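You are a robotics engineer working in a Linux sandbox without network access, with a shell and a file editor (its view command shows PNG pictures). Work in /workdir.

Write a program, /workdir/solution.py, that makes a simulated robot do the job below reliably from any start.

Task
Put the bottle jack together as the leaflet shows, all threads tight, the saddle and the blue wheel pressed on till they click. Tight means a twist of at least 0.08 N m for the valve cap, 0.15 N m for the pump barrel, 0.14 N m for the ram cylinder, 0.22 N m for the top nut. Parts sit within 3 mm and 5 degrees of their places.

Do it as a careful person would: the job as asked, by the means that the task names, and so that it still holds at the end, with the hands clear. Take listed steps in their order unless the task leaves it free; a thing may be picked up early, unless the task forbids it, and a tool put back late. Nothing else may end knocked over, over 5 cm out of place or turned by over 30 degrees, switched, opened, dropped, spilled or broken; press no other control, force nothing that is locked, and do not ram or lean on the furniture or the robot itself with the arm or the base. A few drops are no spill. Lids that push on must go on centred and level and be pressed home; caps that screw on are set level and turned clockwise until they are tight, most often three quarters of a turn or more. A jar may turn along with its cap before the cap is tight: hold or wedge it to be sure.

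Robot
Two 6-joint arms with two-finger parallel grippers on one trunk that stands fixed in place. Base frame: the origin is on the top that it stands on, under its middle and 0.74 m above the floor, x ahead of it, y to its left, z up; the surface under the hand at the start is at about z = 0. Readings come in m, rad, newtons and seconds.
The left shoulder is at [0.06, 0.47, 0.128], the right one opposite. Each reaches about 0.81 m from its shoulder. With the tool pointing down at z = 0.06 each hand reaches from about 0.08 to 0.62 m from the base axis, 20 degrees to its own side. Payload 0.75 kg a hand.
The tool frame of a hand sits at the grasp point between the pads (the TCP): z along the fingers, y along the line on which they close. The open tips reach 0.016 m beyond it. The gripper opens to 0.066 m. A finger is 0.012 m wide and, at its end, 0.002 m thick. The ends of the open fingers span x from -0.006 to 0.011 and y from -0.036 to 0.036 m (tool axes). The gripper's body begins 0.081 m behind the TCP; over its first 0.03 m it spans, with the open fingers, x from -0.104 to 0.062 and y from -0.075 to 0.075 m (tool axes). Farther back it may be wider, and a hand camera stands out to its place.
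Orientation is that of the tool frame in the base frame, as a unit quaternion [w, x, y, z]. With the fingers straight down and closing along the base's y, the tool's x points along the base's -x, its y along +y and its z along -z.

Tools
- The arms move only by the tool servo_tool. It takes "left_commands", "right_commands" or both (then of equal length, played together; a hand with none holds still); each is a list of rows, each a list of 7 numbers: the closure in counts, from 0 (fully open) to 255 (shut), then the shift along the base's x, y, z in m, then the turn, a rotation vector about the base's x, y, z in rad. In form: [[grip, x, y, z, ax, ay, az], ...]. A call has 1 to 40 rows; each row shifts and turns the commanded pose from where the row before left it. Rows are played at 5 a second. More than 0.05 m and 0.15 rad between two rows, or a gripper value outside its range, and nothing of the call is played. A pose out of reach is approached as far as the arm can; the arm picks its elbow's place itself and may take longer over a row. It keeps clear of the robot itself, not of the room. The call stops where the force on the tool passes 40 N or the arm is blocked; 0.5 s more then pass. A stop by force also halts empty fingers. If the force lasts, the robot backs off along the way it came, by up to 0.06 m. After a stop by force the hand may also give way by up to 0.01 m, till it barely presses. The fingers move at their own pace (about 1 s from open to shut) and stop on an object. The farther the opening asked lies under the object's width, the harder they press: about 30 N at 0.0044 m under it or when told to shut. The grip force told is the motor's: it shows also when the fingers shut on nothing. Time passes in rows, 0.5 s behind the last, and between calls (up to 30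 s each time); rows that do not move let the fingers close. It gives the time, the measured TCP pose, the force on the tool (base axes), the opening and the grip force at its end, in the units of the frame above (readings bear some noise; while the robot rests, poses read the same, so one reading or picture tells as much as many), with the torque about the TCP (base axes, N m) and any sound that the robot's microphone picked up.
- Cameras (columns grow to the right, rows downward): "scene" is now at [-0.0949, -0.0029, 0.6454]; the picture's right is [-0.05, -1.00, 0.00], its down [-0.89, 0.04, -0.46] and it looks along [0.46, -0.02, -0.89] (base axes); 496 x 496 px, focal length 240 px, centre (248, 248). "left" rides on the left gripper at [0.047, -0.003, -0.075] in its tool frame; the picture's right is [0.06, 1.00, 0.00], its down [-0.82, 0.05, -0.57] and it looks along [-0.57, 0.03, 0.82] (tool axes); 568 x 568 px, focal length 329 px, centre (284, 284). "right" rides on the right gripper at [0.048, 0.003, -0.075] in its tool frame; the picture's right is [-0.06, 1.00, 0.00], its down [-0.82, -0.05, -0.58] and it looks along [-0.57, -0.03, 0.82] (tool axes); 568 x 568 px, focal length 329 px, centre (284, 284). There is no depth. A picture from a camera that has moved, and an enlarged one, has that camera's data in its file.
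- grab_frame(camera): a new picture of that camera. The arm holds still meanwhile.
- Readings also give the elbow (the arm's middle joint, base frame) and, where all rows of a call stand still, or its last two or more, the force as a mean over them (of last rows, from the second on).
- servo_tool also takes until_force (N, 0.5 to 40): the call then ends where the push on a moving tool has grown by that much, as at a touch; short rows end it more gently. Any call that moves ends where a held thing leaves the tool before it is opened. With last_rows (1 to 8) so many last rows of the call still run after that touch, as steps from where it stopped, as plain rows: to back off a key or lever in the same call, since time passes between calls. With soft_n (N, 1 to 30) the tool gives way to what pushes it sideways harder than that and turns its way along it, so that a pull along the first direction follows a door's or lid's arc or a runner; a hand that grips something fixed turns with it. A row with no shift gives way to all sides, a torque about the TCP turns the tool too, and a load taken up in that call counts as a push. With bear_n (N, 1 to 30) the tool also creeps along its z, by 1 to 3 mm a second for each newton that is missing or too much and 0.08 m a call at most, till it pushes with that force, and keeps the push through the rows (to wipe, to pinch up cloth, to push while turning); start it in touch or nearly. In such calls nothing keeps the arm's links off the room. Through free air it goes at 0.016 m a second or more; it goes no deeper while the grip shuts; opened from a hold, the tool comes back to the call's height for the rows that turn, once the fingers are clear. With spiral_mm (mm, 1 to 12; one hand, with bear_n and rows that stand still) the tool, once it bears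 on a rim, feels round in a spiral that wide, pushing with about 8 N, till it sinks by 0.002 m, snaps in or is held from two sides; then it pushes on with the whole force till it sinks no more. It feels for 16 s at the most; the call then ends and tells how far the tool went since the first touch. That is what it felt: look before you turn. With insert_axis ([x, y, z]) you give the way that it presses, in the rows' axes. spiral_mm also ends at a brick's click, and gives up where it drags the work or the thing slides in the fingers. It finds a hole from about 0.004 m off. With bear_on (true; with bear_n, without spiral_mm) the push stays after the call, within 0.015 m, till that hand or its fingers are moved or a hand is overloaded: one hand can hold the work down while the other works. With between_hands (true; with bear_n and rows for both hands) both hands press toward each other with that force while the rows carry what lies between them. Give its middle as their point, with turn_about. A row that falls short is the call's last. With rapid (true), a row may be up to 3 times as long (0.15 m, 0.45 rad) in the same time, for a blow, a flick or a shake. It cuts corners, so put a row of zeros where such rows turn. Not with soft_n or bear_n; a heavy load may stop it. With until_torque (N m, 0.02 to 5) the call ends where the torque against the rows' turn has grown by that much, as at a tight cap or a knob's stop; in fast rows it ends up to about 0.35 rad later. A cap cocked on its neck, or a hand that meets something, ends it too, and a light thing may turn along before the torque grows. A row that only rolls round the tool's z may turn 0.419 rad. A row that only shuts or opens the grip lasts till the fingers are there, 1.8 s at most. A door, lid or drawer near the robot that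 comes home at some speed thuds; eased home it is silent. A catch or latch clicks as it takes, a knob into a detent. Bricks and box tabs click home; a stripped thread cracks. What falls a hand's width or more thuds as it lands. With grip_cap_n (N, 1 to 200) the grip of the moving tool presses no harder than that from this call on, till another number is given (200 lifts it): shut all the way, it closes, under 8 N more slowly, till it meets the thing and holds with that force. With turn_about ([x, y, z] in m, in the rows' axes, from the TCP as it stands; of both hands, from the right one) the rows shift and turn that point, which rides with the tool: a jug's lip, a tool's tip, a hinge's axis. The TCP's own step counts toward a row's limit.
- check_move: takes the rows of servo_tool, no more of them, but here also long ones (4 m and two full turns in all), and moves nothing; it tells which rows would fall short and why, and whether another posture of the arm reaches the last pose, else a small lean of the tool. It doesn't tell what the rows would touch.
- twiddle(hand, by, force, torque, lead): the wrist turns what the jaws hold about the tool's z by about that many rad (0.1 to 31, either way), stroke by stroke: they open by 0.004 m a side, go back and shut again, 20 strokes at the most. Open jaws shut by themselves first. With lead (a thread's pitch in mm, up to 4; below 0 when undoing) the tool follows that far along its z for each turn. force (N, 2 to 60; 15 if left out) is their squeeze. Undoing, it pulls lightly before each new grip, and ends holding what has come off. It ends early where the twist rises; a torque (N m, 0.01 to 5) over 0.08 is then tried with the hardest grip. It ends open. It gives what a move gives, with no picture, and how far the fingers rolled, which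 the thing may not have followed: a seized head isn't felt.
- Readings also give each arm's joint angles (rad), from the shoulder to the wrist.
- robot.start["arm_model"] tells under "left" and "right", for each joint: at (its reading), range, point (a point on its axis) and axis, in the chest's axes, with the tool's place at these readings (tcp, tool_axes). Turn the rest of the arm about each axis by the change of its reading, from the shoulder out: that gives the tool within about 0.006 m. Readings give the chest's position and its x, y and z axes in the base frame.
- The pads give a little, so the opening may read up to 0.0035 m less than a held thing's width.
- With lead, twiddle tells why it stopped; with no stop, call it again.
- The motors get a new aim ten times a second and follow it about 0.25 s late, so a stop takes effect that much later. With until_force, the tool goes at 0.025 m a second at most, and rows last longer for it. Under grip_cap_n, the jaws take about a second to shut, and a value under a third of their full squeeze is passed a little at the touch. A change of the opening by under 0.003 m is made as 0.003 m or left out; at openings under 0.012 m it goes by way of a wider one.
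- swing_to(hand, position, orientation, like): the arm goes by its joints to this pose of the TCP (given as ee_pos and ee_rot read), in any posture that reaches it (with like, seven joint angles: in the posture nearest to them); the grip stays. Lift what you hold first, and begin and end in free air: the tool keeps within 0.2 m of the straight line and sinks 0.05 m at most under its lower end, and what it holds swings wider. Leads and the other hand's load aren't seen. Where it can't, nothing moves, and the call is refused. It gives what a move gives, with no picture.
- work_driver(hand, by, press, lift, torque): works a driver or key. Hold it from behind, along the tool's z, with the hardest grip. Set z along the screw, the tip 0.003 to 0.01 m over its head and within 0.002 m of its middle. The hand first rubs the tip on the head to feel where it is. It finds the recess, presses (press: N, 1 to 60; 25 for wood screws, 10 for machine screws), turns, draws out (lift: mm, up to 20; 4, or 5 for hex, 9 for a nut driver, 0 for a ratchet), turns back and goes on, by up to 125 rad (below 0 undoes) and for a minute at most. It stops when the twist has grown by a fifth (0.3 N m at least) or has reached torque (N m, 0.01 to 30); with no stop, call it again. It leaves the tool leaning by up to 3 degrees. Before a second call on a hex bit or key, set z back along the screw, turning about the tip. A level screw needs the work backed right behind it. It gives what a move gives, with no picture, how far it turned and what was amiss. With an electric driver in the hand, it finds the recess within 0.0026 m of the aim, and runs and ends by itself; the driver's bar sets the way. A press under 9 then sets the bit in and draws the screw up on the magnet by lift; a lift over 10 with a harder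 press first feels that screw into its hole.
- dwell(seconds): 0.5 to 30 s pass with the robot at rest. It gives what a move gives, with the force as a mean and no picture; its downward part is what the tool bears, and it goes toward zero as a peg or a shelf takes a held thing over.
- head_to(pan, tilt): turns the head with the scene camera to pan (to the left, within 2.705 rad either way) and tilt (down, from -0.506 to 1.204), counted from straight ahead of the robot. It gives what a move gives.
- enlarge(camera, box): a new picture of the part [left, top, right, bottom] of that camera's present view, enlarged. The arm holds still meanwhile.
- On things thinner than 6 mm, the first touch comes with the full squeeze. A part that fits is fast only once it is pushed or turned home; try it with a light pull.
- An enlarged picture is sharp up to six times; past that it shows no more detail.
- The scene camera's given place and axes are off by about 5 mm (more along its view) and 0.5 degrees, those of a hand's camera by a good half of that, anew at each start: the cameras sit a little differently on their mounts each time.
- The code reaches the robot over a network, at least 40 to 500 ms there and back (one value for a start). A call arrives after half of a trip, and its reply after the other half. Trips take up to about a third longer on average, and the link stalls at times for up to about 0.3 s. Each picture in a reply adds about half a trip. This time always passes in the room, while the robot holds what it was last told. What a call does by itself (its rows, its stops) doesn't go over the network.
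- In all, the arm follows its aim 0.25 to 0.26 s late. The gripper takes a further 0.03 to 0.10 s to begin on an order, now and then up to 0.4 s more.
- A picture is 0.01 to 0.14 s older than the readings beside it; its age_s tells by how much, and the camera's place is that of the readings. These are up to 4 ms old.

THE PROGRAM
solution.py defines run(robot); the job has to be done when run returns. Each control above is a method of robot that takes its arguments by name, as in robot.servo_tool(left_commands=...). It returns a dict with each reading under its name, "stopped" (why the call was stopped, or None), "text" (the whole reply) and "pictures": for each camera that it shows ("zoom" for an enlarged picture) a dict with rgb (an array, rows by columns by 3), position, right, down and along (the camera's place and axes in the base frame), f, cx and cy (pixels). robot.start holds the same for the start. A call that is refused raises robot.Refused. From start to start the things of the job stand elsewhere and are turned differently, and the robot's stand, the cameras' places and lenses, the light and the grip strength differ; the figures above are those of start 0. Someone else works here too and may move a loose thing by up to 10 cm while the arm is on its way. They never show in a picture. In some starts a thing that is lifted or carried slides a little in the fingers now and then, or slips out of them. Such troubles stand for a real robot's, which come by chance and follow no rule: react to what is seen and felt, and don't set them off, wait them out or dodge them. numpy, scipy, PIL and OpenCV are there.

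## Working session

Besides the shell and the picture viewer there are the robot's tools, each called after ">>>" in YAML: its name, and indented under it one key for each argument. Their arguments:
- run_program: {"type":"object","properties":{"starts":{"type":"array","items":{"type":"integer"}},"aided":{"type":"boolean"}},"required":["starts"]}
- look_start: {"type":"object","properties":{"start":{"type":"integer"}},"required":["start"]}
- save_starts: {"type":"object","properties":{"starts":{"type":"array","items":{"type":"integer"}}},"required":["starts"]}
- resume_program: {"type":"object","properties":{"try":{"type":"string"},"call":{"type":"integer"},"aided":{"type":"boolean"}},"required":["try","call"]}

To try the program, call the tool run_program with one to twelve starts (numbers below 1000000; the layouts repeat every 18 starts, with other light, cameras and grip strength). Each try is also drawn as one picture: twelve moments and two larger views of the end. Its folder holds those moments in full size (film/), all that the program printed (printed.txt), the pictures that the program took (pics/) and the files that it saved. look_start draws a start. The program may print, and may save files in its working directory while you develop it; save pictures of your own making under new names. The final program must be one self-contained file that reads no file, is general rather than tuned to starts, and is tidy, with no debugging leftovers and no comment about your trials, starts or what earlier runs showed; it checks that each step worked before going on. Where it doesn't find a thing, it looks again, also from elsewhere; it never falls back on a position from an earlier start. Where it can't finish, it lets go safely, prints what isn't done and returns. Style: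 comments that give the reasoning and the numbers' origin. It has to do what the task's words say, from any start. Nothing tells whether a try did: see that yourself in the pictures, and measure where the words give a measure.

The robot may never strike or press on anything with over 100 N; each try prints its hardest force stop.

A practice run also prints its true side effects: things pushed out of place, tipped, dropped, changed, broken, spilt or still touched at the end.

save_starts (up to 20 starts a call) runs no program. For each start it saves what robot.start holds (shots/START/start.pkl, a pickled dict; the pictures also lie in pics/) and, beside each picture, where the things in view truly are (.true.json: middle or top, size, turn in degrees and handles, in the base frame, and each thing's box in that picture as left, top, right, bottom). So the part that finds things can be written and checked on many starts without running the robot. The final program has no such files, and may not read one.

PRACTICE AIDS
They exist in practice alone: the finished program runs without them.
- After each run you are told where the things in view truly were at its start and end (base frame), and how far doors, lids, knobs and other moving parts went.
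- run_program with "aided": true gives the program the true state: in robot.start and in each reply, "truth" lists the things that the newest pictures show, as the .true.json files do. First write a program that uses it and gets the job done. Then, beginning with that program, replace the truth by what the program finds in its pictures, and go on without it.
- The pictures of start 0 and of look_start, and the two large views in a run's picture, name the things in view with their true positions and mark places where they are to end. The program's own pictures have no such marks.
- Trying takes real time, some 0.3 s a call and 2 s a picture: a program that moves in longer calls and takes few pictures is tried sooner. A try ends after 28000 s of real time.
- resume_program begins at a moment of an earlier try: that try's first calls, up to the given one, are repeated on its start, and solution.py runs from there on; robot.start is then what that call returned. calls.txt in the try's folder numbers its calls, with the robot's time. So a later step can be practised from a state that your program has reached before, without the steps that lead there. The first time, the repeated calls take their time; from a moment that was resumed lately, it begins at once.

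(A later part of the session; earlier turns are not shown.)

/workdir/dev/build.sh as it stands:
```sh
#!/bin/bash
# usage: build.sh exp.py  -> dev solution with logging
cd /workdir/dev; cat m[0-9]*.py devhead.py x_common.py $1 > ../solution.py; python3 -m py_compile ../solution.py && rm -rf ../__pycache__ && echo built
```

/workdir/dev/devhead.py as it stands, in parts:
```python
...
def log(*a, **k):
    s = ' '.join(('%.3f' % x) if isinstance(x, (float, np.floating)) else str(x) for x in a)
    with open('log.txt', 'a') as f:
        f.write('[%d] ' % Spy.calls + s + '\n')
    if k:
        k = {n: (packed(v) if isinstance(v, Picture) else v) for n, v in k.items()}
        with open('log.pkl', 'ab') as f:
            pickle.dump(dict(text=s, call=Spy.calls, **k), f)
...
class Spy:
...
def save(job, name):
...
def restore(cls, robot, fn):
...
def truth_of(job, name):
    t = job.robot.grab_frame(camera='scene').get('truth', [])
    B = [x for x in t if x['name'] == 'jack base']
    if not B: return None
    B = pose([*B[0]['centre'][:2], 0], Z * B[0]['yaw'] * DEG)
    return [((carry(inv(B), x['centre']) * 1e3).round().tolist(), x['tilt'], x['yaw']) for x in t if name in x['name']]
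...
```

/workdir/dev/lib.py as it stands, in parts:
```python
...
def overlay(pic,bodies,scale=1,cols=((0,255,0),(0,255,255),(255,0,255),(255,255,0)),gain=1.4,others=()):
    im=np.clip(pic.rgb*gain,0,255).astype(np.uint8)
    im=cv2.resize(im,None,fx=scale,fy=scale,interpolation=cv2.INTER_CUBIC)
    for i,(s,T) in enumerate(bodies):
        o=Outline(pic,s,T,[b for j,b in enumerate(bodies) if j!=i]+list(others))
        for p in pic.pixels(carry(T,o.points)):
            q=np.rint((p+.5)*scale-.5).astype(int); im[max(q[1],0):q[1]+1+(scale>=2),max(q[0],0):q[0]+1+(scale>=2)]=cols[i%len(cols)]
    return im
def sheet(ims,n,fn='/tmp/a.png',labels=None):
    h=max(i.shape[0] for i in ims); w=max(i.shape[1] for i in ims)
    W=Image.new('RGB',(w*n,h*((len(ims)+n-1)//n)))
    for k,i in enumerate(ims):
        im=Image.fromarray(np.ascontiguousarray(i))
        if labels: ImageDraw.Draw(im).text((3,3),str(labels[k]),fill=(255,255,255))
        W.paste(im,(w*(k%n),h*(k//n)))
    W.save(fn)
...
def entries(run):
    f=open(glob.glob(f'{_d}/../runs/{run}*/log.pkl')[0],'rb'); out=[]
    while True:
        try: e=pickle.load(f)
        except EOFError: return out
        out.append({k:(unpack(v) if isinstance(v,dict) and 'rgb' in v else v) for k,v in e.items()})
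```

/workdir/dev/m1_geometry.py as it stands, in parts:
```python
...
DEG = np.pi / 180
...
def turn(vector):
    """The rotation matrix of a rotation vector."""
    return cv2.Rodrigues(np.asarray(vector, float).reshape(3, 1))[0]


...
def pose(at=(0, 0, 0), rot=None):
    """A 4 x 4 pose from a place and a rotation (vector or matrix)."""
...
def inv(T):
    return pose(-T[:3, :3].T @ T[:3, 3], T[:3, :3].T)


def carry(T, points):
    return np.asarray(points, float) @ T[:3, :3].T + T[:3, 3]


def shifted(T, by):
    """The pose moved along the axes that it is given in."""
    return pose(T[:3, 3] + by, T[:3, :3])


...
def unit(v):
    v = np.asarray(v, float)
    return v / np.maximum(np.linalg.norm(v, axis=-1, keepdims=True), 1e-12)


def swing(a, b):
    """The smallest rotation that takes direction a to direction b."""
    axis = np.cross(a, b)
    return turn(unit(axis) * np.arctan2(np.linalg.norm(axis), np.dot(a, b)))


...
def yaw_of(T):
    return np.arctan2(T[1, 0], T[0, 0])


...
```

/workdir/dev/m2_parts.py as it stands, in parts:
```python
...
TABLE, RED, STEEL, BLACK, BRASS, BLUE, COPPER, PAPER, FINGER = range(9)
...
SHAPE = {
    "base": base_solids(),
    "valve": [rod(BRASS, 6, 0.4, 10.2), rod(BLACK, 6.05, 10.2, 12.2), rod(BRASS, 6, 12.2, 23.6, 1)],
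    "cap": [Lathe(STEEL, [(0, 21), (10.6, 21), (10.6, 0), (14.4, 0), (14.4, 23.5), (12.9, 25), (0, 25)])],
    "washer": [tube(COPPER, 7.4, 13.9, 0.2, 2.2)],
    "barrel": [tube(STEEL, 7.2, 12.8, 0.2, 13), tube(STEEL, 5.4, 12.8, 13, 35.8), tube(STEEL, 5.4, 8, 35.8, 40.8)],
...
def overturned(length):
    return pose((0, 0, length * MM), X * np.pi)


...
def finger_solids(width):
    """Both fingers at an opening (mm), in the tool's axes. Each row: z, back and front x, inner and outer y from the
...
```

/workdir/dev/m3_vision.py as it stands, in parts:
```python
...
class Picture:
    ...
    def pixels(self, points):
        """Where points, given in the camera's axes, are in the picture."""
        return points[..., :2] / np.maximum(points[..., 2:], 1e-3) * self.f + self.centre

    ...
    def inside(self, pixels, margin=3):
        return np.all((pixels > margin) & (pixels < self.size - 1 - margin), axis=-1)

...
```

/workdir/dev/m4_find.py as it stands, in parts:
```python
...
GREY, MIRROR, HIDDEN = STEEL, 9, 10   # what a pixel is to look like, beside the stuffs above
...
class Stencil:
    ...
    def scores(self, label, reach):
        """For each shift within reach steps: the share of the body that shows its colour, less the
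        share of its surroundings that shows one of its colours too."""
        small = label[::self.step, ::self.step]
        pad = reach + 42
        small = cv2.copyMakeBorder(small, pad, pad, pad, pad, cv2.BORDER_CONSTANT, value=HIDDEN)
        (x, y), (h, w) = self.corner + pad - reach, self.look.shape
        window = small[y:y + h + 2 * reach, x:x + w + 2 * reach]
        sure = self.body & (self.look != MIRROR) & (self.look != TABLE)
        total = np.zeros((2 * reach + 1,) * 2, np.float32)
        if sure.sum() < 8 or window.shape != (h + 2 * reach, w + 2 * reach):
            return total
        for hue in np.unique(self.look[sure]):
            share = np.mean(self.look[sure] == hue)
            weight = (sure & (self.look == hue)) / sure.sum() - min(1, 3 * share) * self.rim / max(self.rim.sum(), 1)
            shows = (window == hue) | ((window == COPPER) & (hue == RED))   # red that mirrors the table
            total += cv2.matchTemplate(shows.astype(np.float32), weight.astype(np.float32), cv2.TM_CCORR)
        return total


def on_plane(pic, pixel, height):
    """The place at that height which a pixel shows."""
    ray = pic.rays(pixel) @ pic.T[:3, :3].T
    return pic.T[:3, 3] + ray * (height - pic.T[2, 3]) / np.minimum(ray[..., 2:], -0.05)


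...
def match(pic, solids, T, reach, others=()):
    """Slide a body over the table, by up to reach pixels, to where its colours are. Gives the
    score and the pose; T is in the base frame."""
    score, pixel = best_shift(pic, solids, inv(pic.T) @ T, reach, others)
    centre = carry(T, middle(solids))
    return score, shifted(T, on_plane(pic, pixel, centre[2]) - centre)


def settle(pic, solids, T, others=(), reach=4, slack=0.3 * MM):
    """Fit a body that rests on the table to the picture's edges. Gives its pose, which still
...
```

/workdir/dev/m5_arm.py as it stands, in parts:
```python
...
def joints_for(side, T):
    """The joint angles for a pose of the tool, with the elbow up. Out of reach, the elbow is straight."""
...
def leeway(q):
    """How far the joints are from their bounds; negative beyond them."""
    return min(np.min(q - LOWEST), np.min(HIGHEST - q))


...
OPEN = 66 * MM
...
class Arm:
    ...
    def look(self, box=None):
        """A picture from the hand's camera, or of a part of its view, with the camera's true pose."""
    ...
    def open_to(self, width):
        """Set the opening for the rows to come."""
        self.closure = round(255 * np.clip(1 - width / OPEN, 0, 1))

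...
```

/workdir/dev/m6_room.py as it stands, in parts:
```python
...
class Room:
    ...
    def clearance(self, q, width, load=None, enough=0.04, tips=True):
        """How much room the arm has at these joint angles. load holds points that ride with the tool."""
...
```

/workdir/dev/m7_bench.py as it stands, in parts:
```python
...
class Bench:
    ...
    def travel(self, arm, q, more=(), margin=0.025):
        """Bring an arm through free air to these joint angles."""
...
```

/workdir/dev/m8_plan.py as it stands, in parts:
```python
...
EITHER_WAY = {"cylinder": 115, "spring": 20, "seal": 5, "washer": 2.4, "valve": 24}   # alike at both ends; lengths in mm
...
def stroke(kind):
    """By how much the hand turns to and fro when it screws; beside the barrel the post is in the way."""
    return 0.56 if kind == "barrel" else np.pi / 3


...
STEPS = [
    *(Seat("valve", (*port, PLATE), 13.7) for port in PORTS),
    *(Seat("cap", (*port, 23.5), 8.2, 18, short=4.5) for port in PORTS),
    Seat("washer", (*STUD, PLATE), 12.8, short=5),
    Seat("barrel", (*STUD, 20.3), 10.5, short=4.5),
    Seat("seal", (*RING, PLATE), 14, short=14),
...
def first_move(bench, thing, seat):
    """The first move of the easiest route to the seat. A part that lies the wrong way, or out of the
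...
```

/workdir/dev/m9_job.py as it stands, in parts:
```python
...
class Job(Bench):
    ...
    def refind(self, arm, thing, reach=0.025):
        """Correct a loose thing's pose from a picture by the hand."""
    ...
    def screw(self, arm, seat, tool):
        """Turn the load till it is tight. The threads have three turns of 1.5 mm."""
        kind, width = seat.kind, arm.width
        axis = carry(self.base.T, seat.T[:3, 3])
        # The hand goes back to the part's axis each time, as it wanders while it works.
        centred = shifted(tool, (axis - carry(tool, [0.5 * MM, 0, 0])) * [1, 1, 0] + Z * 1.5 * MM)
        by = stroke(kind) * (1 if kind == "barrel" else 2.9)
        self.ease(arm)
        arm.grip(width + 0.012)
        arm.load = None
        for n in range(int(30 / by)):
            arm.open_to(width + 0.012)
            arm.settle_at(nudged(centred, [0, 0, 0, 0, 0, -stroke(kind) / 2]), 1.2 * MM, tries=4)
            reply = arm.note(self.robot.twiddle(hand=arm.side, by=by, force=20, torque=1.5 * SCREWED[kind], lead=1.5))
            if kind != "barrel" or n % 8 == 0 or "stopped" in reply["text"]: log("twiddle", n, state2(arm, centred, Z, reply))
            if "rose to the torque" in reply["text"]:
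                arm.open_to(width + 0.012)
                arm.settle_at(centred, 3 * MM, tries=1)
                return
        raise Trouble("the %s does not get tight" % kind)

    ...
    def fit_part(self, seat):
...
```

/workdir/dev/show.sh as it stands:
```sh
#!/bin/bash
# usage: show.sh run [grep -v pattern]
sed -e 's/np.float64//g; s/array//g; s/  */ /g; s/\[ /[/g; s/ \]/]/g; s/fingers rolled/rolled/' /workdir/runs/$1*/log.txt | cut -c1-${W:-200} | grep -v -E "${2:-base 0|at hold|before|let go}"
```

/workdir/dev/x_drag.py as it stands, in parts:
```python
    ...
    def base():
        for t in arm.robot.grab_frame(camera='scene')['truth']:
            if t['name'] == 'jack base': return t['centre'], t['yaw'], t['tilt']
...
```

View /tmp/a.png

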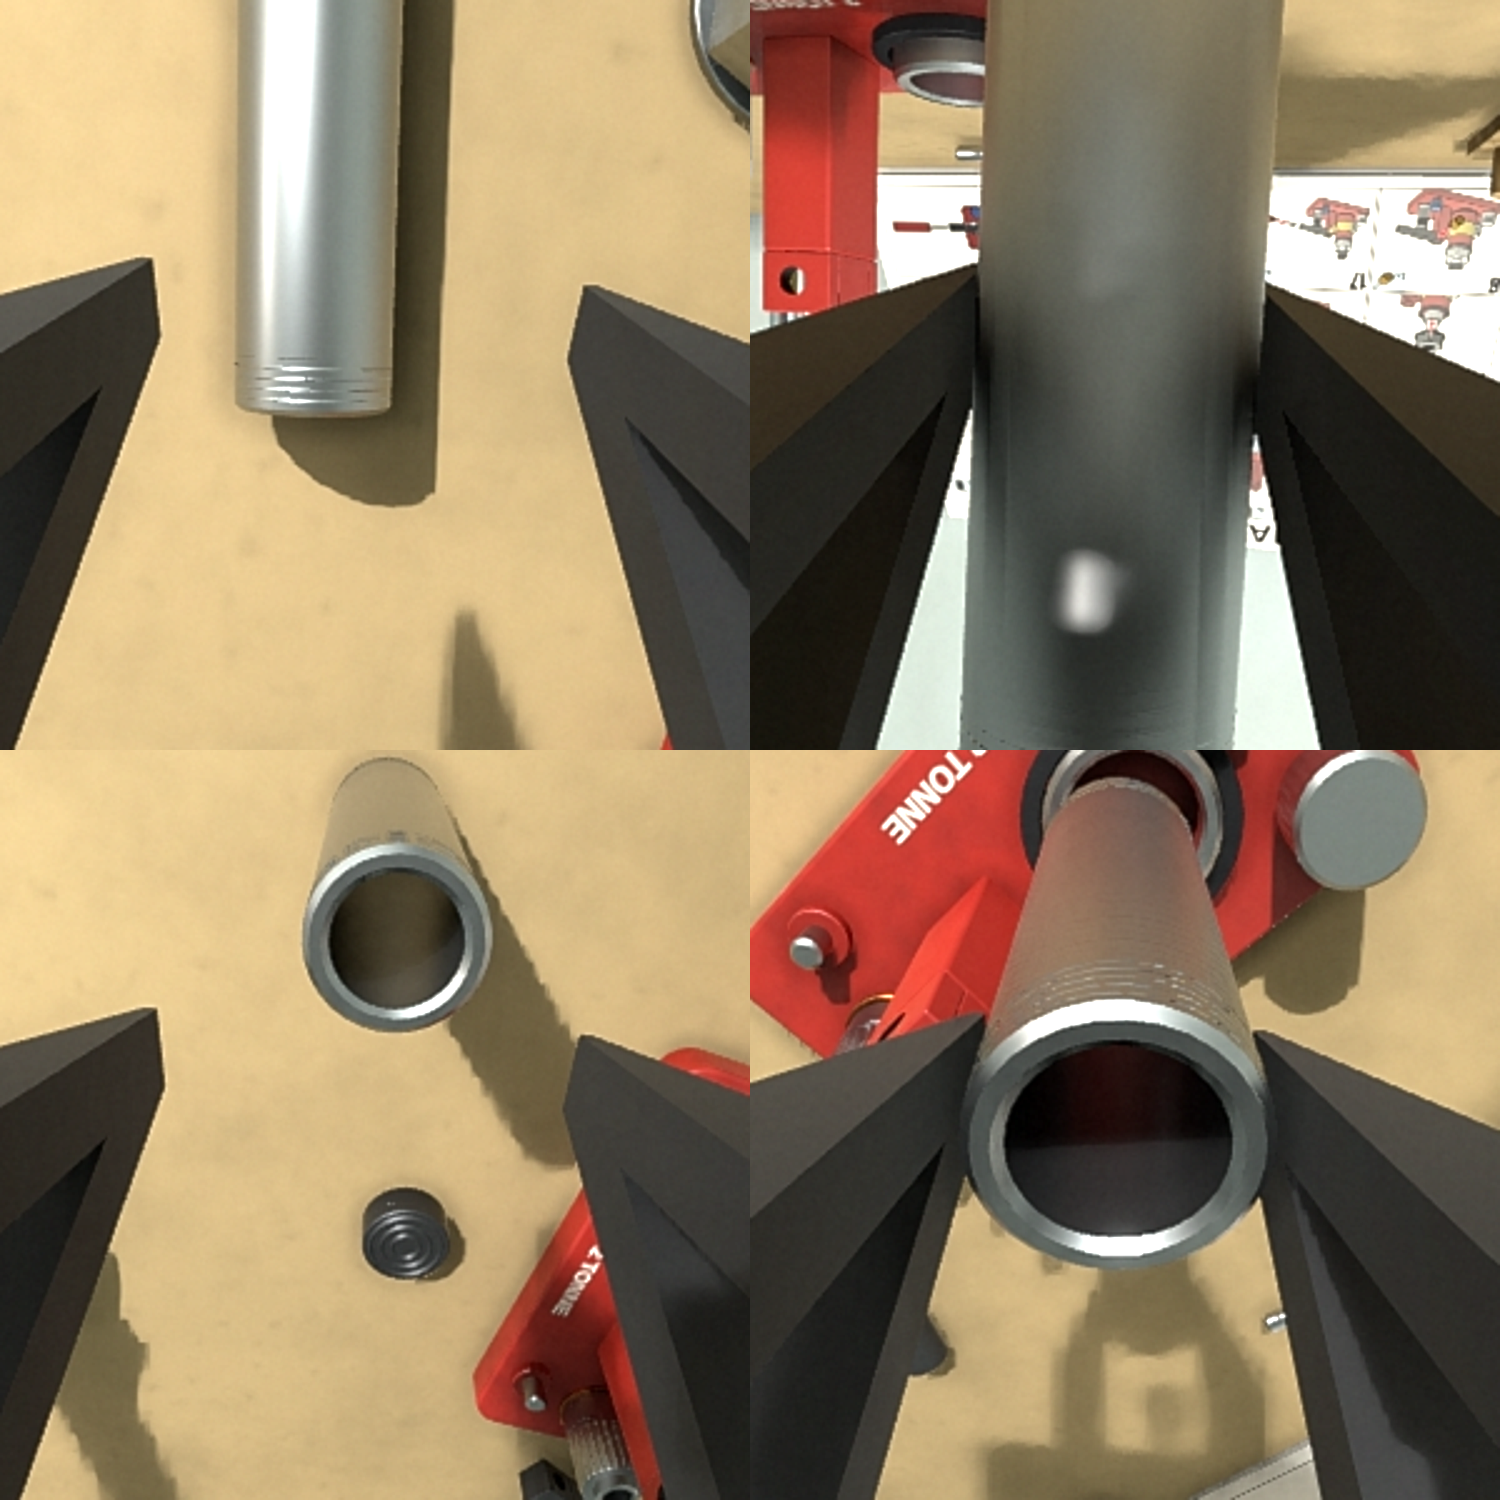

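```bash
cd /workdir/dev; cat > x_c.py <<'E'


def run(robot):
    robot = Spy(robot)
    b = restore(Job, robot, '/workdir/runs/028_start3/state_6.pkl')
    arm = b.arms['left']
    c = next(t for t in b.loose if t.kind == 'cylinder')
    log('cyl', c.T[:3, 2], c.T[:3, 3], truth_of(b, 'cyl'), yaw_of(b.base.T) / DEG)
    arm.open_to(OPEN)
    room = b.room(arm)
    first = True
    for end, sgn in ((0, -1), (0.115, 1)):
        for el in (90, 35):
            p = carry(c.T, [0, 0, end]); ax = c.T[:3, 2] * sgn
            d = -(np.cos(el * DEG) * ax + np.sin(el * DEG) * Z)
            best = None
            for dist in (0.13, 0.16, 0.2):
              for spin in np.arange(0, 360, 15) * DEG:
                s = unit([0, -0.3, 1])
                R = turn(d * spin) @ swing(s, d)
                T = pose(p - d * dist, R) @ inv(arm.mount)
                q = joints_for('left', T)
                if leeway(q) > 0 and room.clearance(q, OPEN) > 0.015:
                    cost = np.abs(q - arm.q).sum() + dist * 100
                    if best is None or cost < best[0]: best = cost, q
            if best is None:
                log('none', end, el); continue
            b.travel(arm, best[1])
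            if first:
                b.refind(arm, c); first = False
            pic = arm.look()
            u = pic.pixels(carry(inv(pic.T), carry(c.T, [0, 0, end])))
            h = 70
            z = arm.look([int(u[0] - h), int(u[1] - h), int(u[0] + h), int(u[1] + h)])
            log('end', end, el, pic=z, T=c.T)
    # the other end down
    old = first_move(b, c, STEPS[7]).start.T
    c.T = old @ overturned(115)
    log('using', c.T[:3, 2])
    del EITHER_WAY['cylinder']
    save(b, 'pre')
    try:
        for n in range(7, 19):
            b.fit_part(STEPS[n])
            save(b, str(n))
    except Trouble as t:
        log('TROUBLE', t); print(t); save(b, 'trouble')
E
python3 - <<'E'
import re
s=open('/workdir/dev/m9_job.py').read()
s=s.replace('by = stroke(kind) * (1 if kind == "barrel" else 2.9)','by = stroke(kind) if kind == "barrel" else 3.0')
open('/workdir/dev/m9_job.py','w').write(s)
E
./build.sh x_c.py
```

```text
built
```

>>> resume_program:
  try: "028_start3"
  call: 528
  aided: true

```text
start 3: the program crashed; ended at 1199 s after 3 calls; force stops 0; side effects: none; picture: runs/033_start3/film.png
truly, at the start (base frame, m): jack base middle [0.279, 0.058, 0.051], turned -90.0 degrees; check valve middle [0.366, 0.176, 0.012], turned -30.0 degrees; copper washer middle [0.428, 0.322, 0.017], turned -96.0 degrees; return spring middle [0.36, -0.166, 0.01], turned -20.0 degrees; pump plunger middle [0.474, 0.128, 0.021], turned -127.0 degrees; tank seal middle [0.461, 0.458, 0.019], turned -96.0 degrees; tank seal middle [0.452, 0.378, 0.019], turned -96.0 degrees; jack ram middle [0.52, -0.152, 0.073], turned -67.0 degrees; oil tank middle [0.351, 0.475, 0.045], turned -175.0 degrees; pump lever middle [0.332, -0.095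, 0.009], turned -26.0 degrees; pivot pin middle [0.462, 0.024, 0.01], turned 169.0 degrees; jack handle middle [0.338, -0.255, 0.011], turned 33.0 degrees; valve cap middle [0.312, 0.394, 0.013], turned 166.0 degrees; valve cap middle [0.265, 0.199, 0.013], turned 84.0 degrees; pump barrel middle [0.449, -0.07, 0.013], turned -138.0 degrees; ram cylinder middle [0.118, 0.239, 0.015], turned 104.0 degrees
truly, at the end (base frame, m): jack base middle [0.28, 0.055, 0.051], turned -90.0 degrees; return spring middle [0.36, -0.166, 0.01], turned -20.0 degrees; pump plunger middle [0.474, 0.128, 0.021], turned -127.0 degrees; tank seal middle [0.461, 0.458, 0.019], turned -96.0 degrees; tank seal middle [0.281, 0.081, 0.021], turned -92.0 degrees; jack ram middle [0.52, -0.152, 0.073], turned -67.0 degrees; oil tank middle [0.351, 0.475, 0.045], turned -175.0 degrees; pump lever middle [0.332, -0.095, 0.009], turned -26.0 degrees; pivot pin middle [0.462, 0.024, 0.01], turned 169.0 degrees; jack handle middle [0.338, -0.255, 0.011], turned 33.0 degrees; valve cap middle [0.251, 0.122, 0.036], turned 61.0 degrees; valve cap middle [0.309, 0.122, 0.036], turned 61.0 degrees; pump barrel middle [0.28, -0.01, 0.041], turned 88.0 degrees; ram cylinder middle [0.118, 0.239, 0.015], turned 104.0 degrees; jack saddle middle [0.177, 0.043, 0.008], turned -84.0 degrees; release wheel middle [0.444, -0.275, 0.009], turned 81.0 degrees
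Traceback (most recent call last):
  File "solution.py", line 1855, in run
    b.refind(arm, c); first = False
    ~~~~~~~~^^^^^^^^
  File "solution.py", line 1511, in refind
    raise Trouble("the %s is not where it was" % thing.kind)
<run_path>.Trouble: the cylinder is not where it was
```

```bash
cd /workdir/dev; W=300 ./show.sh 033; python3 - <<'E'
from lib import *
e=[x for x in entries('033') if 'pic' in x][-1]
sheet([overlay(e['pic'],[(SHAPE['cylinder'],inv(e['pic'].T)@e['T'])],gain=1.1)],1)
E
```

```text
[529] cyl [-0.23 0.97 0.] [0.13 0.19 0.02] [([-184.0, -162.0, 15.0], 90, 104.0)] -89.706
[531] refind cylinder 0.561 [0.84 -17.51 -0.] 0.849
```

View /tmp/a.png

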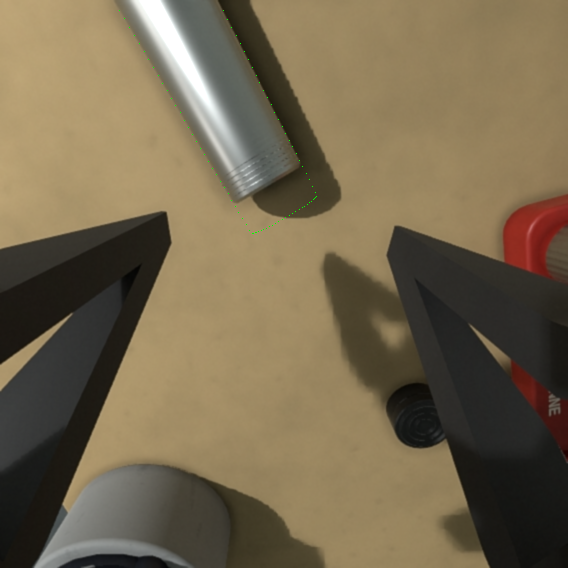

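```bash
cd /workdir/dev; python3 - <<'E'
s=open('m4_find.py').read()
old=s[s.index("        for hue in np.unique(self.look[sure]):"):s.index("def on_plane")]
new='''
        def part(shows, mask):
            return cv2.matchTemplate(shows.astype(np.float32), mask.astype(np.float32), cv2.TM_CCORR)

        # What lies outside the picture counts neither way, as long as half of the body is inside.
        cut = np.any(window == HIDDEN)
        body, rim = (np.maximum(part(window != HIDDEN, mask), mask.sum() / 2 + 1) if cut else mask.sum() + 1
                     for mask in (sure, self.rim))
        for hue in np.unique(self.look[sure]):
            share = np.mean(self.look[sure] == hue)
            shows = (window == hue) | ((window == COPPER) & (hue == RED))   # red that mirrors the table
            total += part(shows, sure & (self.look == hue)) / body - min(1, 3 * share) * part(shows, self.rim) / rim
        return total


'''
s=s.replace(old,new)
open('m4_find.py','w').write(s)
E
export OMP_NUM_THREADS=1; python3 - <<'E'
from lib import *
e=[x for x in entries('033') if 'pic' in x][-1]
pic=e['pic']; T0=shifted(e['T'],[-.00084,.0175,0])
others=[(finger_solids(66),inv(e['mount']))]
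sc,T=match(pic,SHAPE['cylinder'],T0,0.025*pic.f/0.13,others); print(sc,(T-T0)[:3,3]*1e3)
for r in (12,5): T,sc=settle(pic,SHAPE['cylinder'],T,others,r); print(sc,(T-T0)[:3,3]*1e3)
E
./build.sh x_c.py
```

```text
0.9108911 [ -3.81 -10.63   0.  ]
0.5723873242488905 [-5.37 -9.61  0.  ]
0.5833665004012276 [-5.41 -9.74  0.  ]
built
```

>>> resume_program:
  try: "028_start3"
  call: 528
  aided: true

```text
start 3: the program ran to its end; ended at 1710 s after 268 calls; force stops 0; side effects: jack nut is still touched; picture: runs/034_start3/film.png
truly, at the start (base frame, m): jack base middle [0.279, 0.058, 0.051], turned -90.0 degrees; check valve middle [0.366, 0.176, 0.012], turned -30.0 degrees; copper washer middle [0.428, 0.322, 0.017], turned -96.0 degrees; return spring middle [0.36, -0.166, 0.01], turned -20.0 degrees; pump plunger middle [0.474, 0.128, 0.021], turned -127.0 degrees; tank seal middle [0.461, 0.458, 0.019], turned -96.0 degrees; tank seal middle [0.452, 0.378, 0.019], turned -96.0 degrees; jack ram middle [0.52, -0.152, 0.073], turned -67.0 degrees; oil tank middle [0.351, 0.475, 0.045], turned -175.0 degrees; pump lever middle [0.332, -0.095, 0.009], turned -26.0 degrees; pivot pin middle [0.462, 0.024, 0.01], turned 169.0 degrees; jack handle middle [0.338, -0.255, 0.011], turned 33.0 degrees; valve cap middle [0.312, 0.394, 0.013], turned 166.0 degrees; valve cap middle [0.265, 0.199, 0.013], turned 84.0 degrees; pump barrel middle [0.449, -0.07, 0.013], turned -138.0 degrees; ram cylinder middle [0.118, 0.239, 0.015], turned 104.0 degrees
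truly, at the end (base frame, m): jack base middle [0.278, 0.058, 0.051], turned -90.0 degrees; return spring middle [0.36, -0.166, 0.01], turned -20.0 degrees; tank seal middle [0.278, 0.085, 0.112], turned -54.0 degrees; tank seal middle [0.279, 0.084, 0.021], turned -92.0 degrees; oil tank middle [0.279, 0.086, 0.068], turned 125.0 degrees; pump lever middle [0.332, -0.095, 0.009], turned -26.0 degrees; pivot pin middle [0.462, 0.024, 0.01], turned 169.0 degrees; jack handle middle [0.338, -0.255, 0.011], turned 33.0 degrees; valve cap middle [0.249, 0.124, 0.036], turned 62.0 degrees; valve cap middle [0.307, 0.125, 0.036], turned 62.0 degrees; pump barrel middle [0.279, -0.007, 0.041], turned 89.0 degrees; ram cylinder middle [0.278, 0.085, 0.076], turned 41.0 degrees; top nut middle [0.278, 0.085, 0.135], turned -152.0 degrees; jack saddle middle [0.177, 0.043, 0.008], turned -84.0 degrees; release wheel middle [0.444, -0.275, 0.009], turned 81.0 degrees; leaflet middle [0.634, 0.1, 0.133], turned -90.0 degrees
the nut does not go in
```

```bash
cd /workdir/dev; W=220 ./show.sh 034 "base 0|at hold|let go"
```

```text
[529] cyl [-0.23 0.97 0.] [0.13 0.19 0.02] [([-184.0, -162.0, 15.0], 90, 104.0)] -89.706
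[531] refind cylinder 0.811 [-1.43 -8.25 -0.] 0.847
[533] end 0 90
[536] end 0 35
[539] end 0.115 90
[539] none 0.115 35
[539] using [-0.25 0.97 0.]
[539] saved pre
[539] plan cylinder 0.208 left tilts [0, 0] to [125. -82.5 15.6] cam [-1. 0.01] hold [0. -0. 62.]
[541] refind cylinder 0.982 [-1.39 4.65 0.] 0.034
[546] gripped 30.700 [0.11 0. -0.06 2.24 0.04 -2.72]
[551] load cylinder 30.700 ((0.73), ([0.52, -0.53, 0.61, -0. , 0.38, 0.02])) ((0.72), ([0.55, -0.56, 0.54, 0. , 0.54, 0.04]))
[558] put left -0.1 side [-0.31 -2.25 0.] tilt [-0.04 -0.44 0.06] F [-0.31 1.62 0.35] w 30.7 
[560] plan cylinder 1.914 left tilts [30, 60] to [150. 200. 0.] cam [-0. -0.5] hold [0. -0. 62.]
[562] refind cylinder 0.988 [0.29 -0.7 -0.] -0.075
[571] gripped 30.700 [-2.01 -0.9 -0.59 7.01 -9.71 7.79]
[576] load cylinder 30.700 ((0.57), ([0.05, -0.62, 0.46, 0.24, 0.09, 0.38])) ((0.63), ([-0.19, -0.6 , 0.91, 0.39, -0.13, 0.59]))
[580] put left -0.9 side [0.09 0.13 0.] tilt [-0.04 0.24 -0.01] F [-1.7 1.56 -0.58] w 30.7 
[582] plan cylinder 0.010 left tilts [0, 0] to [281.79 84.54 18.] cam [-0.71 -0.71] hold [0. -0. 100.]
[584] refind cylinder 0.964 [0.98 0.21 -0.] -8.141
[589] gripped 31.400 [-0.3 0.1 -0.5 1.22 -3.21 -1.14]
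[594] load cylinder 31.400 ((0.76), ([0.92, -0.62, 1.05, 0.29, -0.08, -0.])) ((0.77), ([0.94, -0.62, 1.18, 0.33, -0.1 , -0.01]))
[600] before 17.200 left -0.6 side [0.59 -0.79 -0.] tilt [0.12 0. -0.32] F [2.6 -3.2 -3.4] w 31.4 
[601] load cylinder 31.400 ((0.77), ([-0.02, -0.03, 0.12, 0.01, 0.01, -0.])) ((0.77), ([-0.04, -0.02, 0.17, 0.01, 0.03, -0.]))
[602] before 14.200 left -0.2 side [0.25 -0.46 -0.] tilt [0.09 -0.08 -0.32] F [3.1 -3.1 -1.3] w 31.4 
[603] in left 8.8 side [-0.12 0.77 0.] tilt [-0.03 0.22 0.09] F [0. -0.8 -0.3] w 31.4 
[604] bear left 5.6 side [-0.13 0.89 0.] tilt [-0.03 0.22 0.19] F [-0.64 1.32 4.47] w 31.1 
[605] bear left 5.6 side [-0.13 0.89 0.] tilt [-0.03 0.22 0.19] F [-1.12 2.42 4.98] w 31.1 
[611] twiddle 0 left 1.6 side [1.02 -0.76] rot 141 F [-0.81 1.72 -1.72] w 48.8 rolled: 3.002 | strokes: 2
[616] twiddle 1 left -1.5 side [0.98 0.66] rot 142 F [2.32 -3.71 -1.48] w 48.1 rolled: 3.002 | strokes: 2
[620] twiddle 2 left -1.2 side [1.08 0.27] rot 142 F [3.63 -6.26 0.44] w 48.8 rolled: 3.002 | strokes: 2
[625] twiddle 3 left -0.3 side [0.01 -0.15] rot 142 F [-0.87 1.66 -2.81] w 48.5 rolled: 3.002 | strokes: 2
[630] twiddle 4 left -1.7 side [-0.41 0.45] rot 142 F [0.58 -0.57 -1.55] w 47.7 rolled: 3.002 | strokes: 2
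[635] twiddle 5 left -1.0 side [0.89 0.56] rot 142 F [0.4 -0.18 -2.61] w 48.5 rolled: 3.002 | strokes: 2
[639] twiddle 6 left -3.3 side [0.45 1.17] rot -27 F [-0.3 0.65 -0.24] w 48.8 rolled: 1.012 | strokes: 2 | stopped: the twist at the wrist rose to the torque asked for
[643] seated cylinder 0.750 [-0.15 -0.02 -0.62 0.06 -0.07 1.03] [([-27.0, 0.0, 76.0], 0, 40.0)]
[643] saved 7
[643] plan ram 1.854 right tilts [45, 45] to [281.85 84.51 18.] cam [0.68 -0.18] hold [-0. 0. 126.]
[646] refind ram 0.877 [2.34 7.86 0.] -0.011
[651] gripped 21.500 [-1.5 0.49 0.17 -3.29 -6.85 2.21]
[656] load ram 21.500 ((0.65), ([0.05, 0.07, 0.05, 0.05, 0.03, -0.04])) ((0.67), ([-1.82, 0.37, 1.97, 0.08, -0.53, -0.05]))
[663] before 121.000 left 1.9 side [1.19 1.21 0.] tilt [0.11 -0.37 -0.] F [5.4 11.2 -0.5] w 21.5 
[664] load ram 21.500 ((0.66), ([-0.1 , 0.03, -0.08, 0.02, -0.05, -0.02])) ((0.68), ([-1.91, 0.27, 1.97, 0.08, 0.47, -0.06]))
[666] before 118.000 left -0.4 side [-0.4 0.21 0.] tilt [-0.08 -0.18 0.27] F [0.3 0.5 -6.5] w 21.5 
[667] in left 113.3 side [1.15 0.01 0.] tilt [0.26 -0.17 0.07] F [1.4 5.4 -2.4] w 21.5 
[668] bear left 60.2 side [-0.15 -0.46 0.] tilt [0.05 -0.68 -0.72] F [3.76 8.11 -1.08] w 21.5 
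[669] bear left 55.8 side [0.34 0.81 0.] tilt [0.11 -1.21 -0.78] F [3.69 7.32 1.81] w 21.5 
[670] bear left 54.7 side [0.46 1.73 0.] tilt [0.06 -1.56 -0.76] F [3.19 6.93 2.63] w 21.5 
[671] bear left 53.9 side [0.62 1.59 0.] tilt [0.12 -1.64 -0.79] F [2.98 6.58 2.7] w 21.5 
[672] bear left 52.4 side [0.7 1.68 0.] tilt [0.06 -1.82 -0.86] F [2.95 6.62 2.67] w 21.1 
[673] bear left 52.1 side [0.74 2.1 0.] tilt [0.07 -1.99 -0.78] F [3.25 7.04 2.8] w 21.1 
[674] spiral left -1.1 side [2.37 6.1 0.] tilt [-0.34 -3.49 -1.14] F [2.52 5.81 3.63] w 21.1 the right tool went since the first touch: [0.0004, 0.0008, -0.0536]
[675] bear left -1.0 side [2.22 5.09 0.] tilt [-0.06 -3.24 -0.93] F [1.04 2.38 4.29] w 21.1 
[680] seated ram 0.702 [-0.03 0.01 0.37 0.02 -0.15 0.92] [([-28.0, 0.0, 91.0], 0, -14.0), ([-27.0, 0.0, 76.0], 0, 40.0)]
[680] saved 8
[680] plan tank 0.093 left tilts [0, 0] to [281.62 83.74 23.] cam [-0.87 -0.5] hold [0. -0. 72.]
[683] refind tank 0.643 [-9.45 2.2 0.] -0.148
[689] gripped 49.600 [-0.27 -0.32 0.48 5.49 -1.44 -0.6]
[694] load tank 49.600 ((0.59), ([-0.38, -0.46, 0.38, 0.12, 0.59, -0.])) ((0.58), ([-0.44, -0.48, 0.46, 0.17, 0.72, -0.01]))
[700] before 147.000 left 1.7 side [0.59 -0.16 0.] tilt [-0.02 0. 0.26] F [-0.9 1. -3.2] w 49.6 
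[701] load tank 49.600 ((0.57), ([-0.03, -0.03, 0.03, -0.01, 0.08, 0.])) ((0.58), ([-0.04, -0.03, 0.04, -0.01, 0.11, 0.]))
[714] before 33.000 left -0.2 side [0.09 1.06 0.] tilt [-0.06 0.16 -0.13] F [-0.1 -0.3 -2.9] w 49.6 
[715] in left 25.7 side [-0.75 2.5 0.] tilt [-0.05 0.41 -0.13] F [1.6 -1.1 -0.4] w 49.6 
[716] bear left 6.9 side [-0.44 2.55 0.] tilt [-0.16 0.21 -0.13] F [0.73 -1.35 -0.17] w 49.6 
[717] bear left 1.0 side [-0.25 2.29 0.] tilt [-0.16 0.21 -0.13] F [0.5 -1.27 1.26] w 49.6 
[718] bear left 1.0 side [-0.25 2.29 0.] tilt [-0.16 0.21 -0.13] F [0.7 -0.47 2.79] w 49.6 
[723] seated tank 0.374 [0.29 -0.35 0.4 -0.48 0.09 2.76] [([-404.0, 181.0, 19.0], 0, -96.0), ([-26.0, 1.0, 21.0], 0, -92.0), ([-28.0, 0.0, 68.0], 0, 124.0)]
[723] saved 9
[723] plan seal 0.495 left tilts [0, 0] to [281.47 83.97 107.5] cam [-0.87 -0.5] hold [-23.76 6.37 4.]
[725] refind seal 0.917 [-8.96 4.7 0.] -0.519
[729] gripped 4.400 [-0.3 -1.04 1.28 1.46 2.22 1.51]
[734] load seal 4.400 ((0.36), ([0.49, 0.17, -0.23, -0.05, 0. , -0.04])) ((0.81), ([1.45, -0.83, 1.22, 0.05, -0.48, -0.08]))
[740] before 63.000 left 0.3 side [0.35 0.16 0.] tilt [0.06 -0.17 -0.07] F [2.1 -2.5 0.6] w 4.4 
[741] load seal 4.400 ((0.79), ([0.06, -0.04, -0.07, -0.02, -0.01, -0.01])) ((0.81), ([0.06, -0.05, -0.06, -0.08, -0.02, -0.01]))
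[744] before 39.000 left 0.0 side [-0.08 0.31 0.] tilt [-0.07 0.27 -0.06] F [-3.3 6.6 -1.5] w 4.4 
[747] press seal 0.025 [-0.71 -0.71]
[750] seated seal 0.589 [0.09 -0.2 1.29 0.12 -0.24 -6.8] [([-27.0, -1.0, 112.0], 2, -55.0), ([-26.0, 1.0, 21.0], 0, -92.0)]
[761] seated seal 0.517 [0.09 -0.08 1.61 0.08 -0.07 -2.48] [([-27.0, -1.0, 113.0], 2, -55.0), ([-26.0, 1.0, 21.0], 0, -92.0)]
[762] pressed [0.95 -1.22 5.06] [0.66 -1.25 8.58]
[766] seated seal 0.629 [0.1 -0.11 1.64 0.11 -0.1 0.18] [([-27.0, 0.0, 112.0], 0, -54.0), ([-26.0, 1.0, 21.0], 0, -92.0)]
[766] saved 10
[766] plan nut 0.062 left tilts [0, 0] to [281.52 83.89 112.5] cam [-1. 0.] hold [0. -0. 14.]
[768] refind nut 0.883 [-4.98 -1.38 -0.] 1.098
[774] gripped 46.600 [-0.41 0.04 -1.16 1.24 -2.87 -5.3]
[779] load nut 46.600 ((0.69), ([0.65, -0.48, 0.46, -0.09, 0.26, -0.01])) ((0.68), ([0.63, -0.55, 0.51, -0.29, 0.69, -0.01]))
[785] before 58.000 left 0.9 side [-0.85 -0.16 0.] tilt [0.14 -0.11 -0.09] F [-0.1 0.1 -3.] w 46.6 
[786] load nut 46.600 ((0.7), ([0.05, -0.07, -0.01, -0.03, 0.15, -0.])) ((0.68), ([0.04, -0.08, 0.01, -0.14, 0.34, -0.01]))
[791] before 23.500 left -0.2 side [-0.29 -0.47 0.] tilt [0.11 -0.13 -0.] F [-0.9 2.2 -2.] w 46.6 
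[792] in left 16.4 side [0.37 1.42 0.] tilt [0.03 -0.05 -0.24] F [1.3 -2. 0.6] w 46.6 
[793] bear left 9.7 side [0.08 1.46 0.] tilt [-0.05 -0.3 -0.24] F [-0.39 0.36 3.45] w 46.6 
[794] bear left 9.7 side [0.08 1.46 0.] tilt [-0.05 -0.3 -0.24] F [-1.01 1.94 4.32] w 46.6 
[795] spiral left 8.1 side [-1.99 5.13 0.] tilt [1.11 -0.14 2.1] F [-2.16 1.04 7.6] w 47.0 the left tool went since the first touch: [-0.0017, 0.0035, -0.0014]
[796] bear left 8.1 side [-1.89 5.13 0.] tilt [1.11 -0.14 2.1] F [-5.15 1.29 3.59] w 47.0 
[796] TROUBLE the nut does not go in
[796] saved trouble
```

```bash
cd /workdir/dev; export OMP_NUM_THREADS=1; python3 - <<'E'
from lib import *
es=[x for x in entries('034') if x['text'].startswith('end')]
sheet([np.clip(e['pic'].raw*1.2,0,255).astype(np.uint8) for e in es],2,labels=[e['text'] for e in es])
E
```

```text
(no output)
```

View /tmp/a.png

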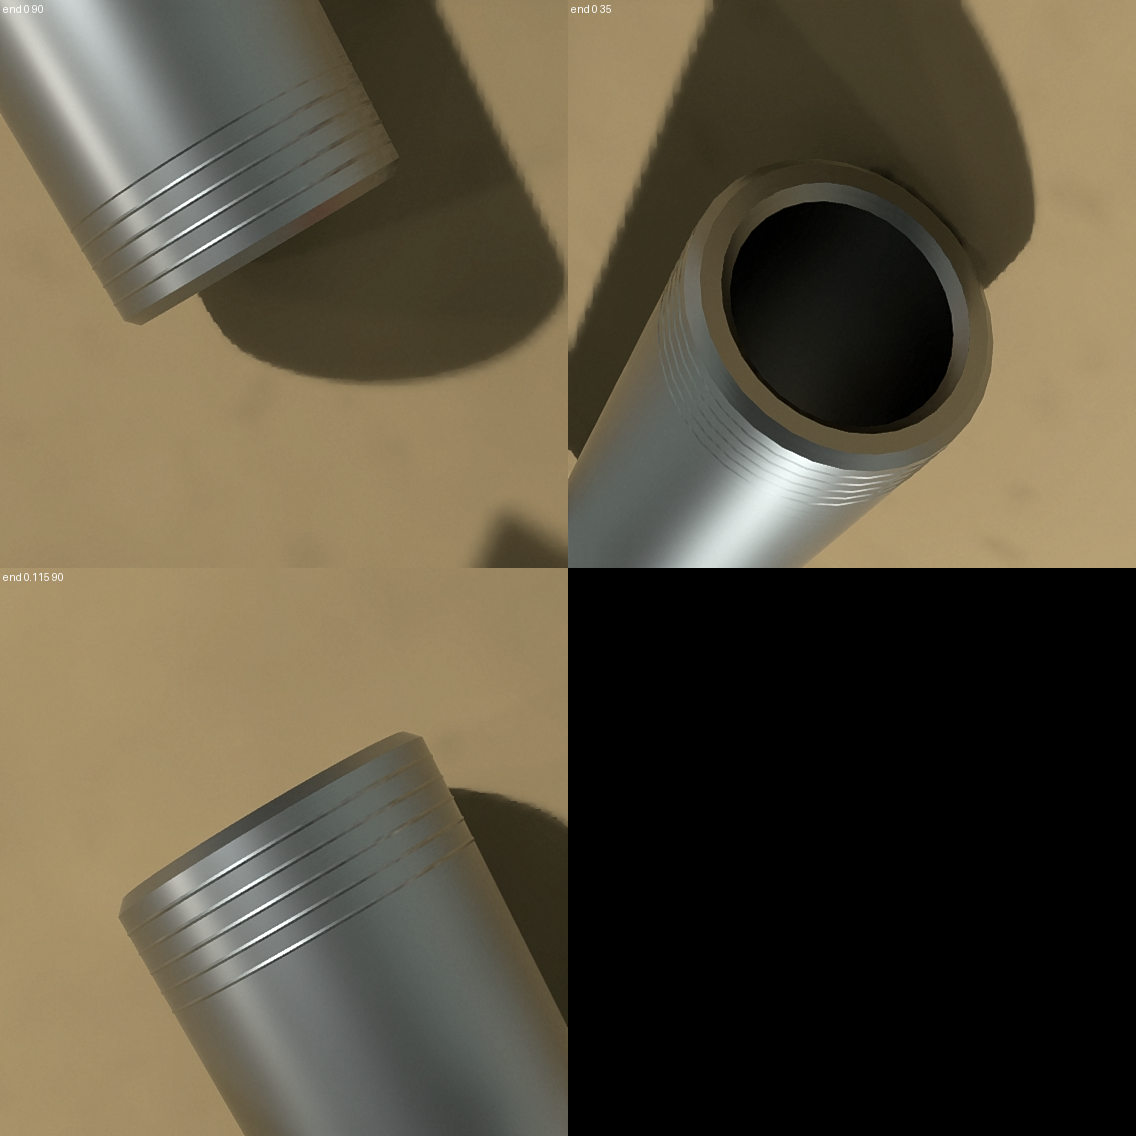

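```bash
cd /workdir/dev; export OMP_NUM_THREADS=1; python3 - <<'E'
from lib import *
ims=[]
for run in ('031','034'):
    es=[x for x in entries(run) if x['text'].startswith('load cylinder')][-2:]
    for e in es[:1]:
        ims.append(cv2.resize(np.clip(e['pic'].raw[180:350,195:365]*1.3,0,255).astype(np.uint8),None,fx=4.4,fy=4.4,interpolation=cv2.INTER_CUBIC))
sheet(ims,2)
E
```

```text
(no output)
```

View /tmp/a.png

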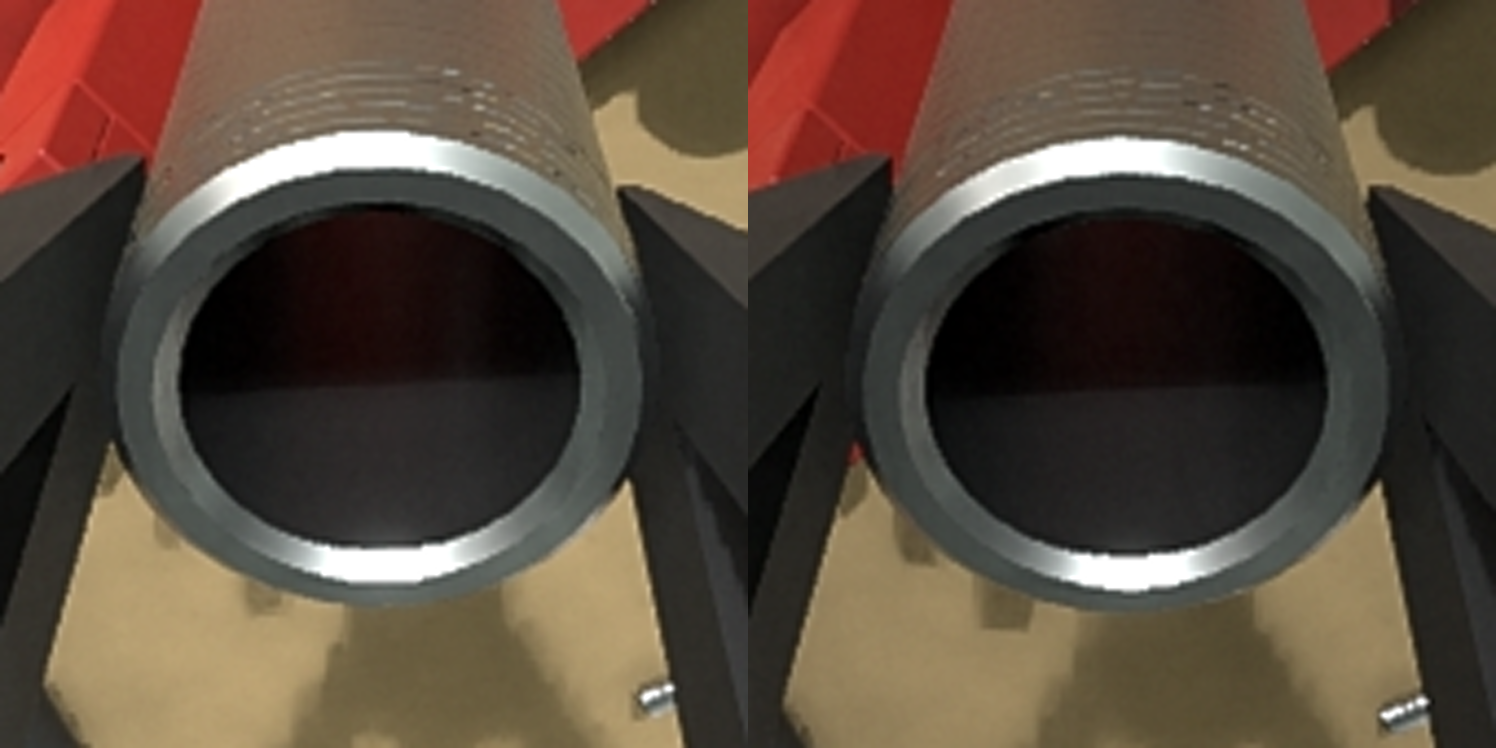

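```bash
cd /workdir/dev
export OMP_NUM_THREADS=1; python3 - <<'E'
from lib import *
es=[x for x in entries('034') if x['text'].startswith(('seated','load nut','load ram','load tank'))]
print([(e['call'],e['text'][:12]) for e in es])
es=[e for e in es if e['call'] in (680,701,723,750,766,786)]
sheet([e['pic'].raw for e in es],3,labels=[e['text'][:20] for e in es])
E
grep -h twiddle ../runs/017_start3/log.txt ../runs/01[4-9]*/log.txt | cut -c1-160 | head -12
```

```text
[(643, 'seated cylin'), (656, 'load ram 21.'), (664, 'load ram 21.'), (680, 'seated ram 0'), (694, 'load tank 49'), (701, 'load tank 49'), (723, 'seated tank '), (750, 'seated seal '), (761, 'seated seal '), (766, 'seated seal '), (779, 'load nut 46.'), (786, 'load nut 46.')]
[120] twiddle [6.28, 20, 0.11199999999999999, 1.5] left -4.0 side [-0.14  2.41] rot 149 F [ 2.19 -2.29  1.77] w 65.5 fingers rolled: 6.283 | strokes: 3 224.000
[126] twiddle [6.28, 20, 0.11199999999999999, 1.5] left -4.9 side [2.75 5.02] rot -31 F [1.55 1.78 1.75] w 64.0 fingers rolled: 6.283 | strokes: 4 272.400
[132] twiddle [6.28, 20, 0.11199999999999999, 1.5] left -0.9 side [ 2.09 -1.9 ] rot -33 F [-0.28  0.85  0.82] w 65.9 fingers rolled: 6.266 | strokes: 5 | stoppe
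[175] twiddle [6.28, 20, 0.11199999999999999, 1.5] left -0.5 side [-3.39  2.85] rot 149 F [ 2.22 -3.37 -0.15] w 65.9 fingers rolled: 6.283 | strokes: 3 421.700
[181] twiddle [6.28, 20, 0.11199999999999999, 1.5] left -4.7 side [1.   0.31] rot 149 F [-1.35  2.3   0.22] w 65.9 fingers rolled: 6.283 | strokes: 3 459.900
[186] twiddle [6.28, 20, 0.11199999999999999, 1.5] left -4.3 side [-0.11  0.89] rot 98 F [ 0.82 -2.46 -0.15] w 65.5 fingers rolled: 6.283 | strokes: 4 506.200
[192] twiddle [6.28, 20, 0.11199999999999999, 1.5] left -4.7 side [0.4 0.5] rot -5 F [ 0.29 -0.33  0.54] w 65.5 fingers rolled: 0.192 | strokes: 2 | stopped: th
[199] twiddle [1.0, 20, 0.112, 1.5] left -1.9 side [-0.5   0.86] rot -29 F [ 0.16 -0.24  0.68] w 42.9 fingers rolled: 0.0 | strokes: 2 | stopped: the twist at t
[205] twiddle [1.0, 20, 0.16, 1.5] left -2.0 side [-0.19  1.08] rot -28 F [0.06 0.03 0.3 ] w 42.9 fingers rolled: 0.0 | strokes: 2 | stopped: the twist at the w
[211] twiddle [1.0, 20, 0.24, 1.5] left -1.3 side [-1.23  3.15] rot -11 F [ 1.04 -1.31  0.52] w 42.9 fingers rolled: 0.279 | strokes: 2 | stopped: the twist at 
[217] twiddle [1.0, 20, 0.32, 1.5] left -1.7 side [0.37 3.18] rot 27 F [ 0.09  0.02 -1.  ] w 43.3 fingers rolled: 0.995 | strokes: 1 600.500
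[124] twiddle left 5.6 side [1.05 2.28 0.  ] tilt [ 0.17  0.02 50.47] F [-0.48  0.85  1.03] w 65.9 fingers rolled: 3.002 | strokes: 3 220.600 [([-67.0, 29.0, 39
```

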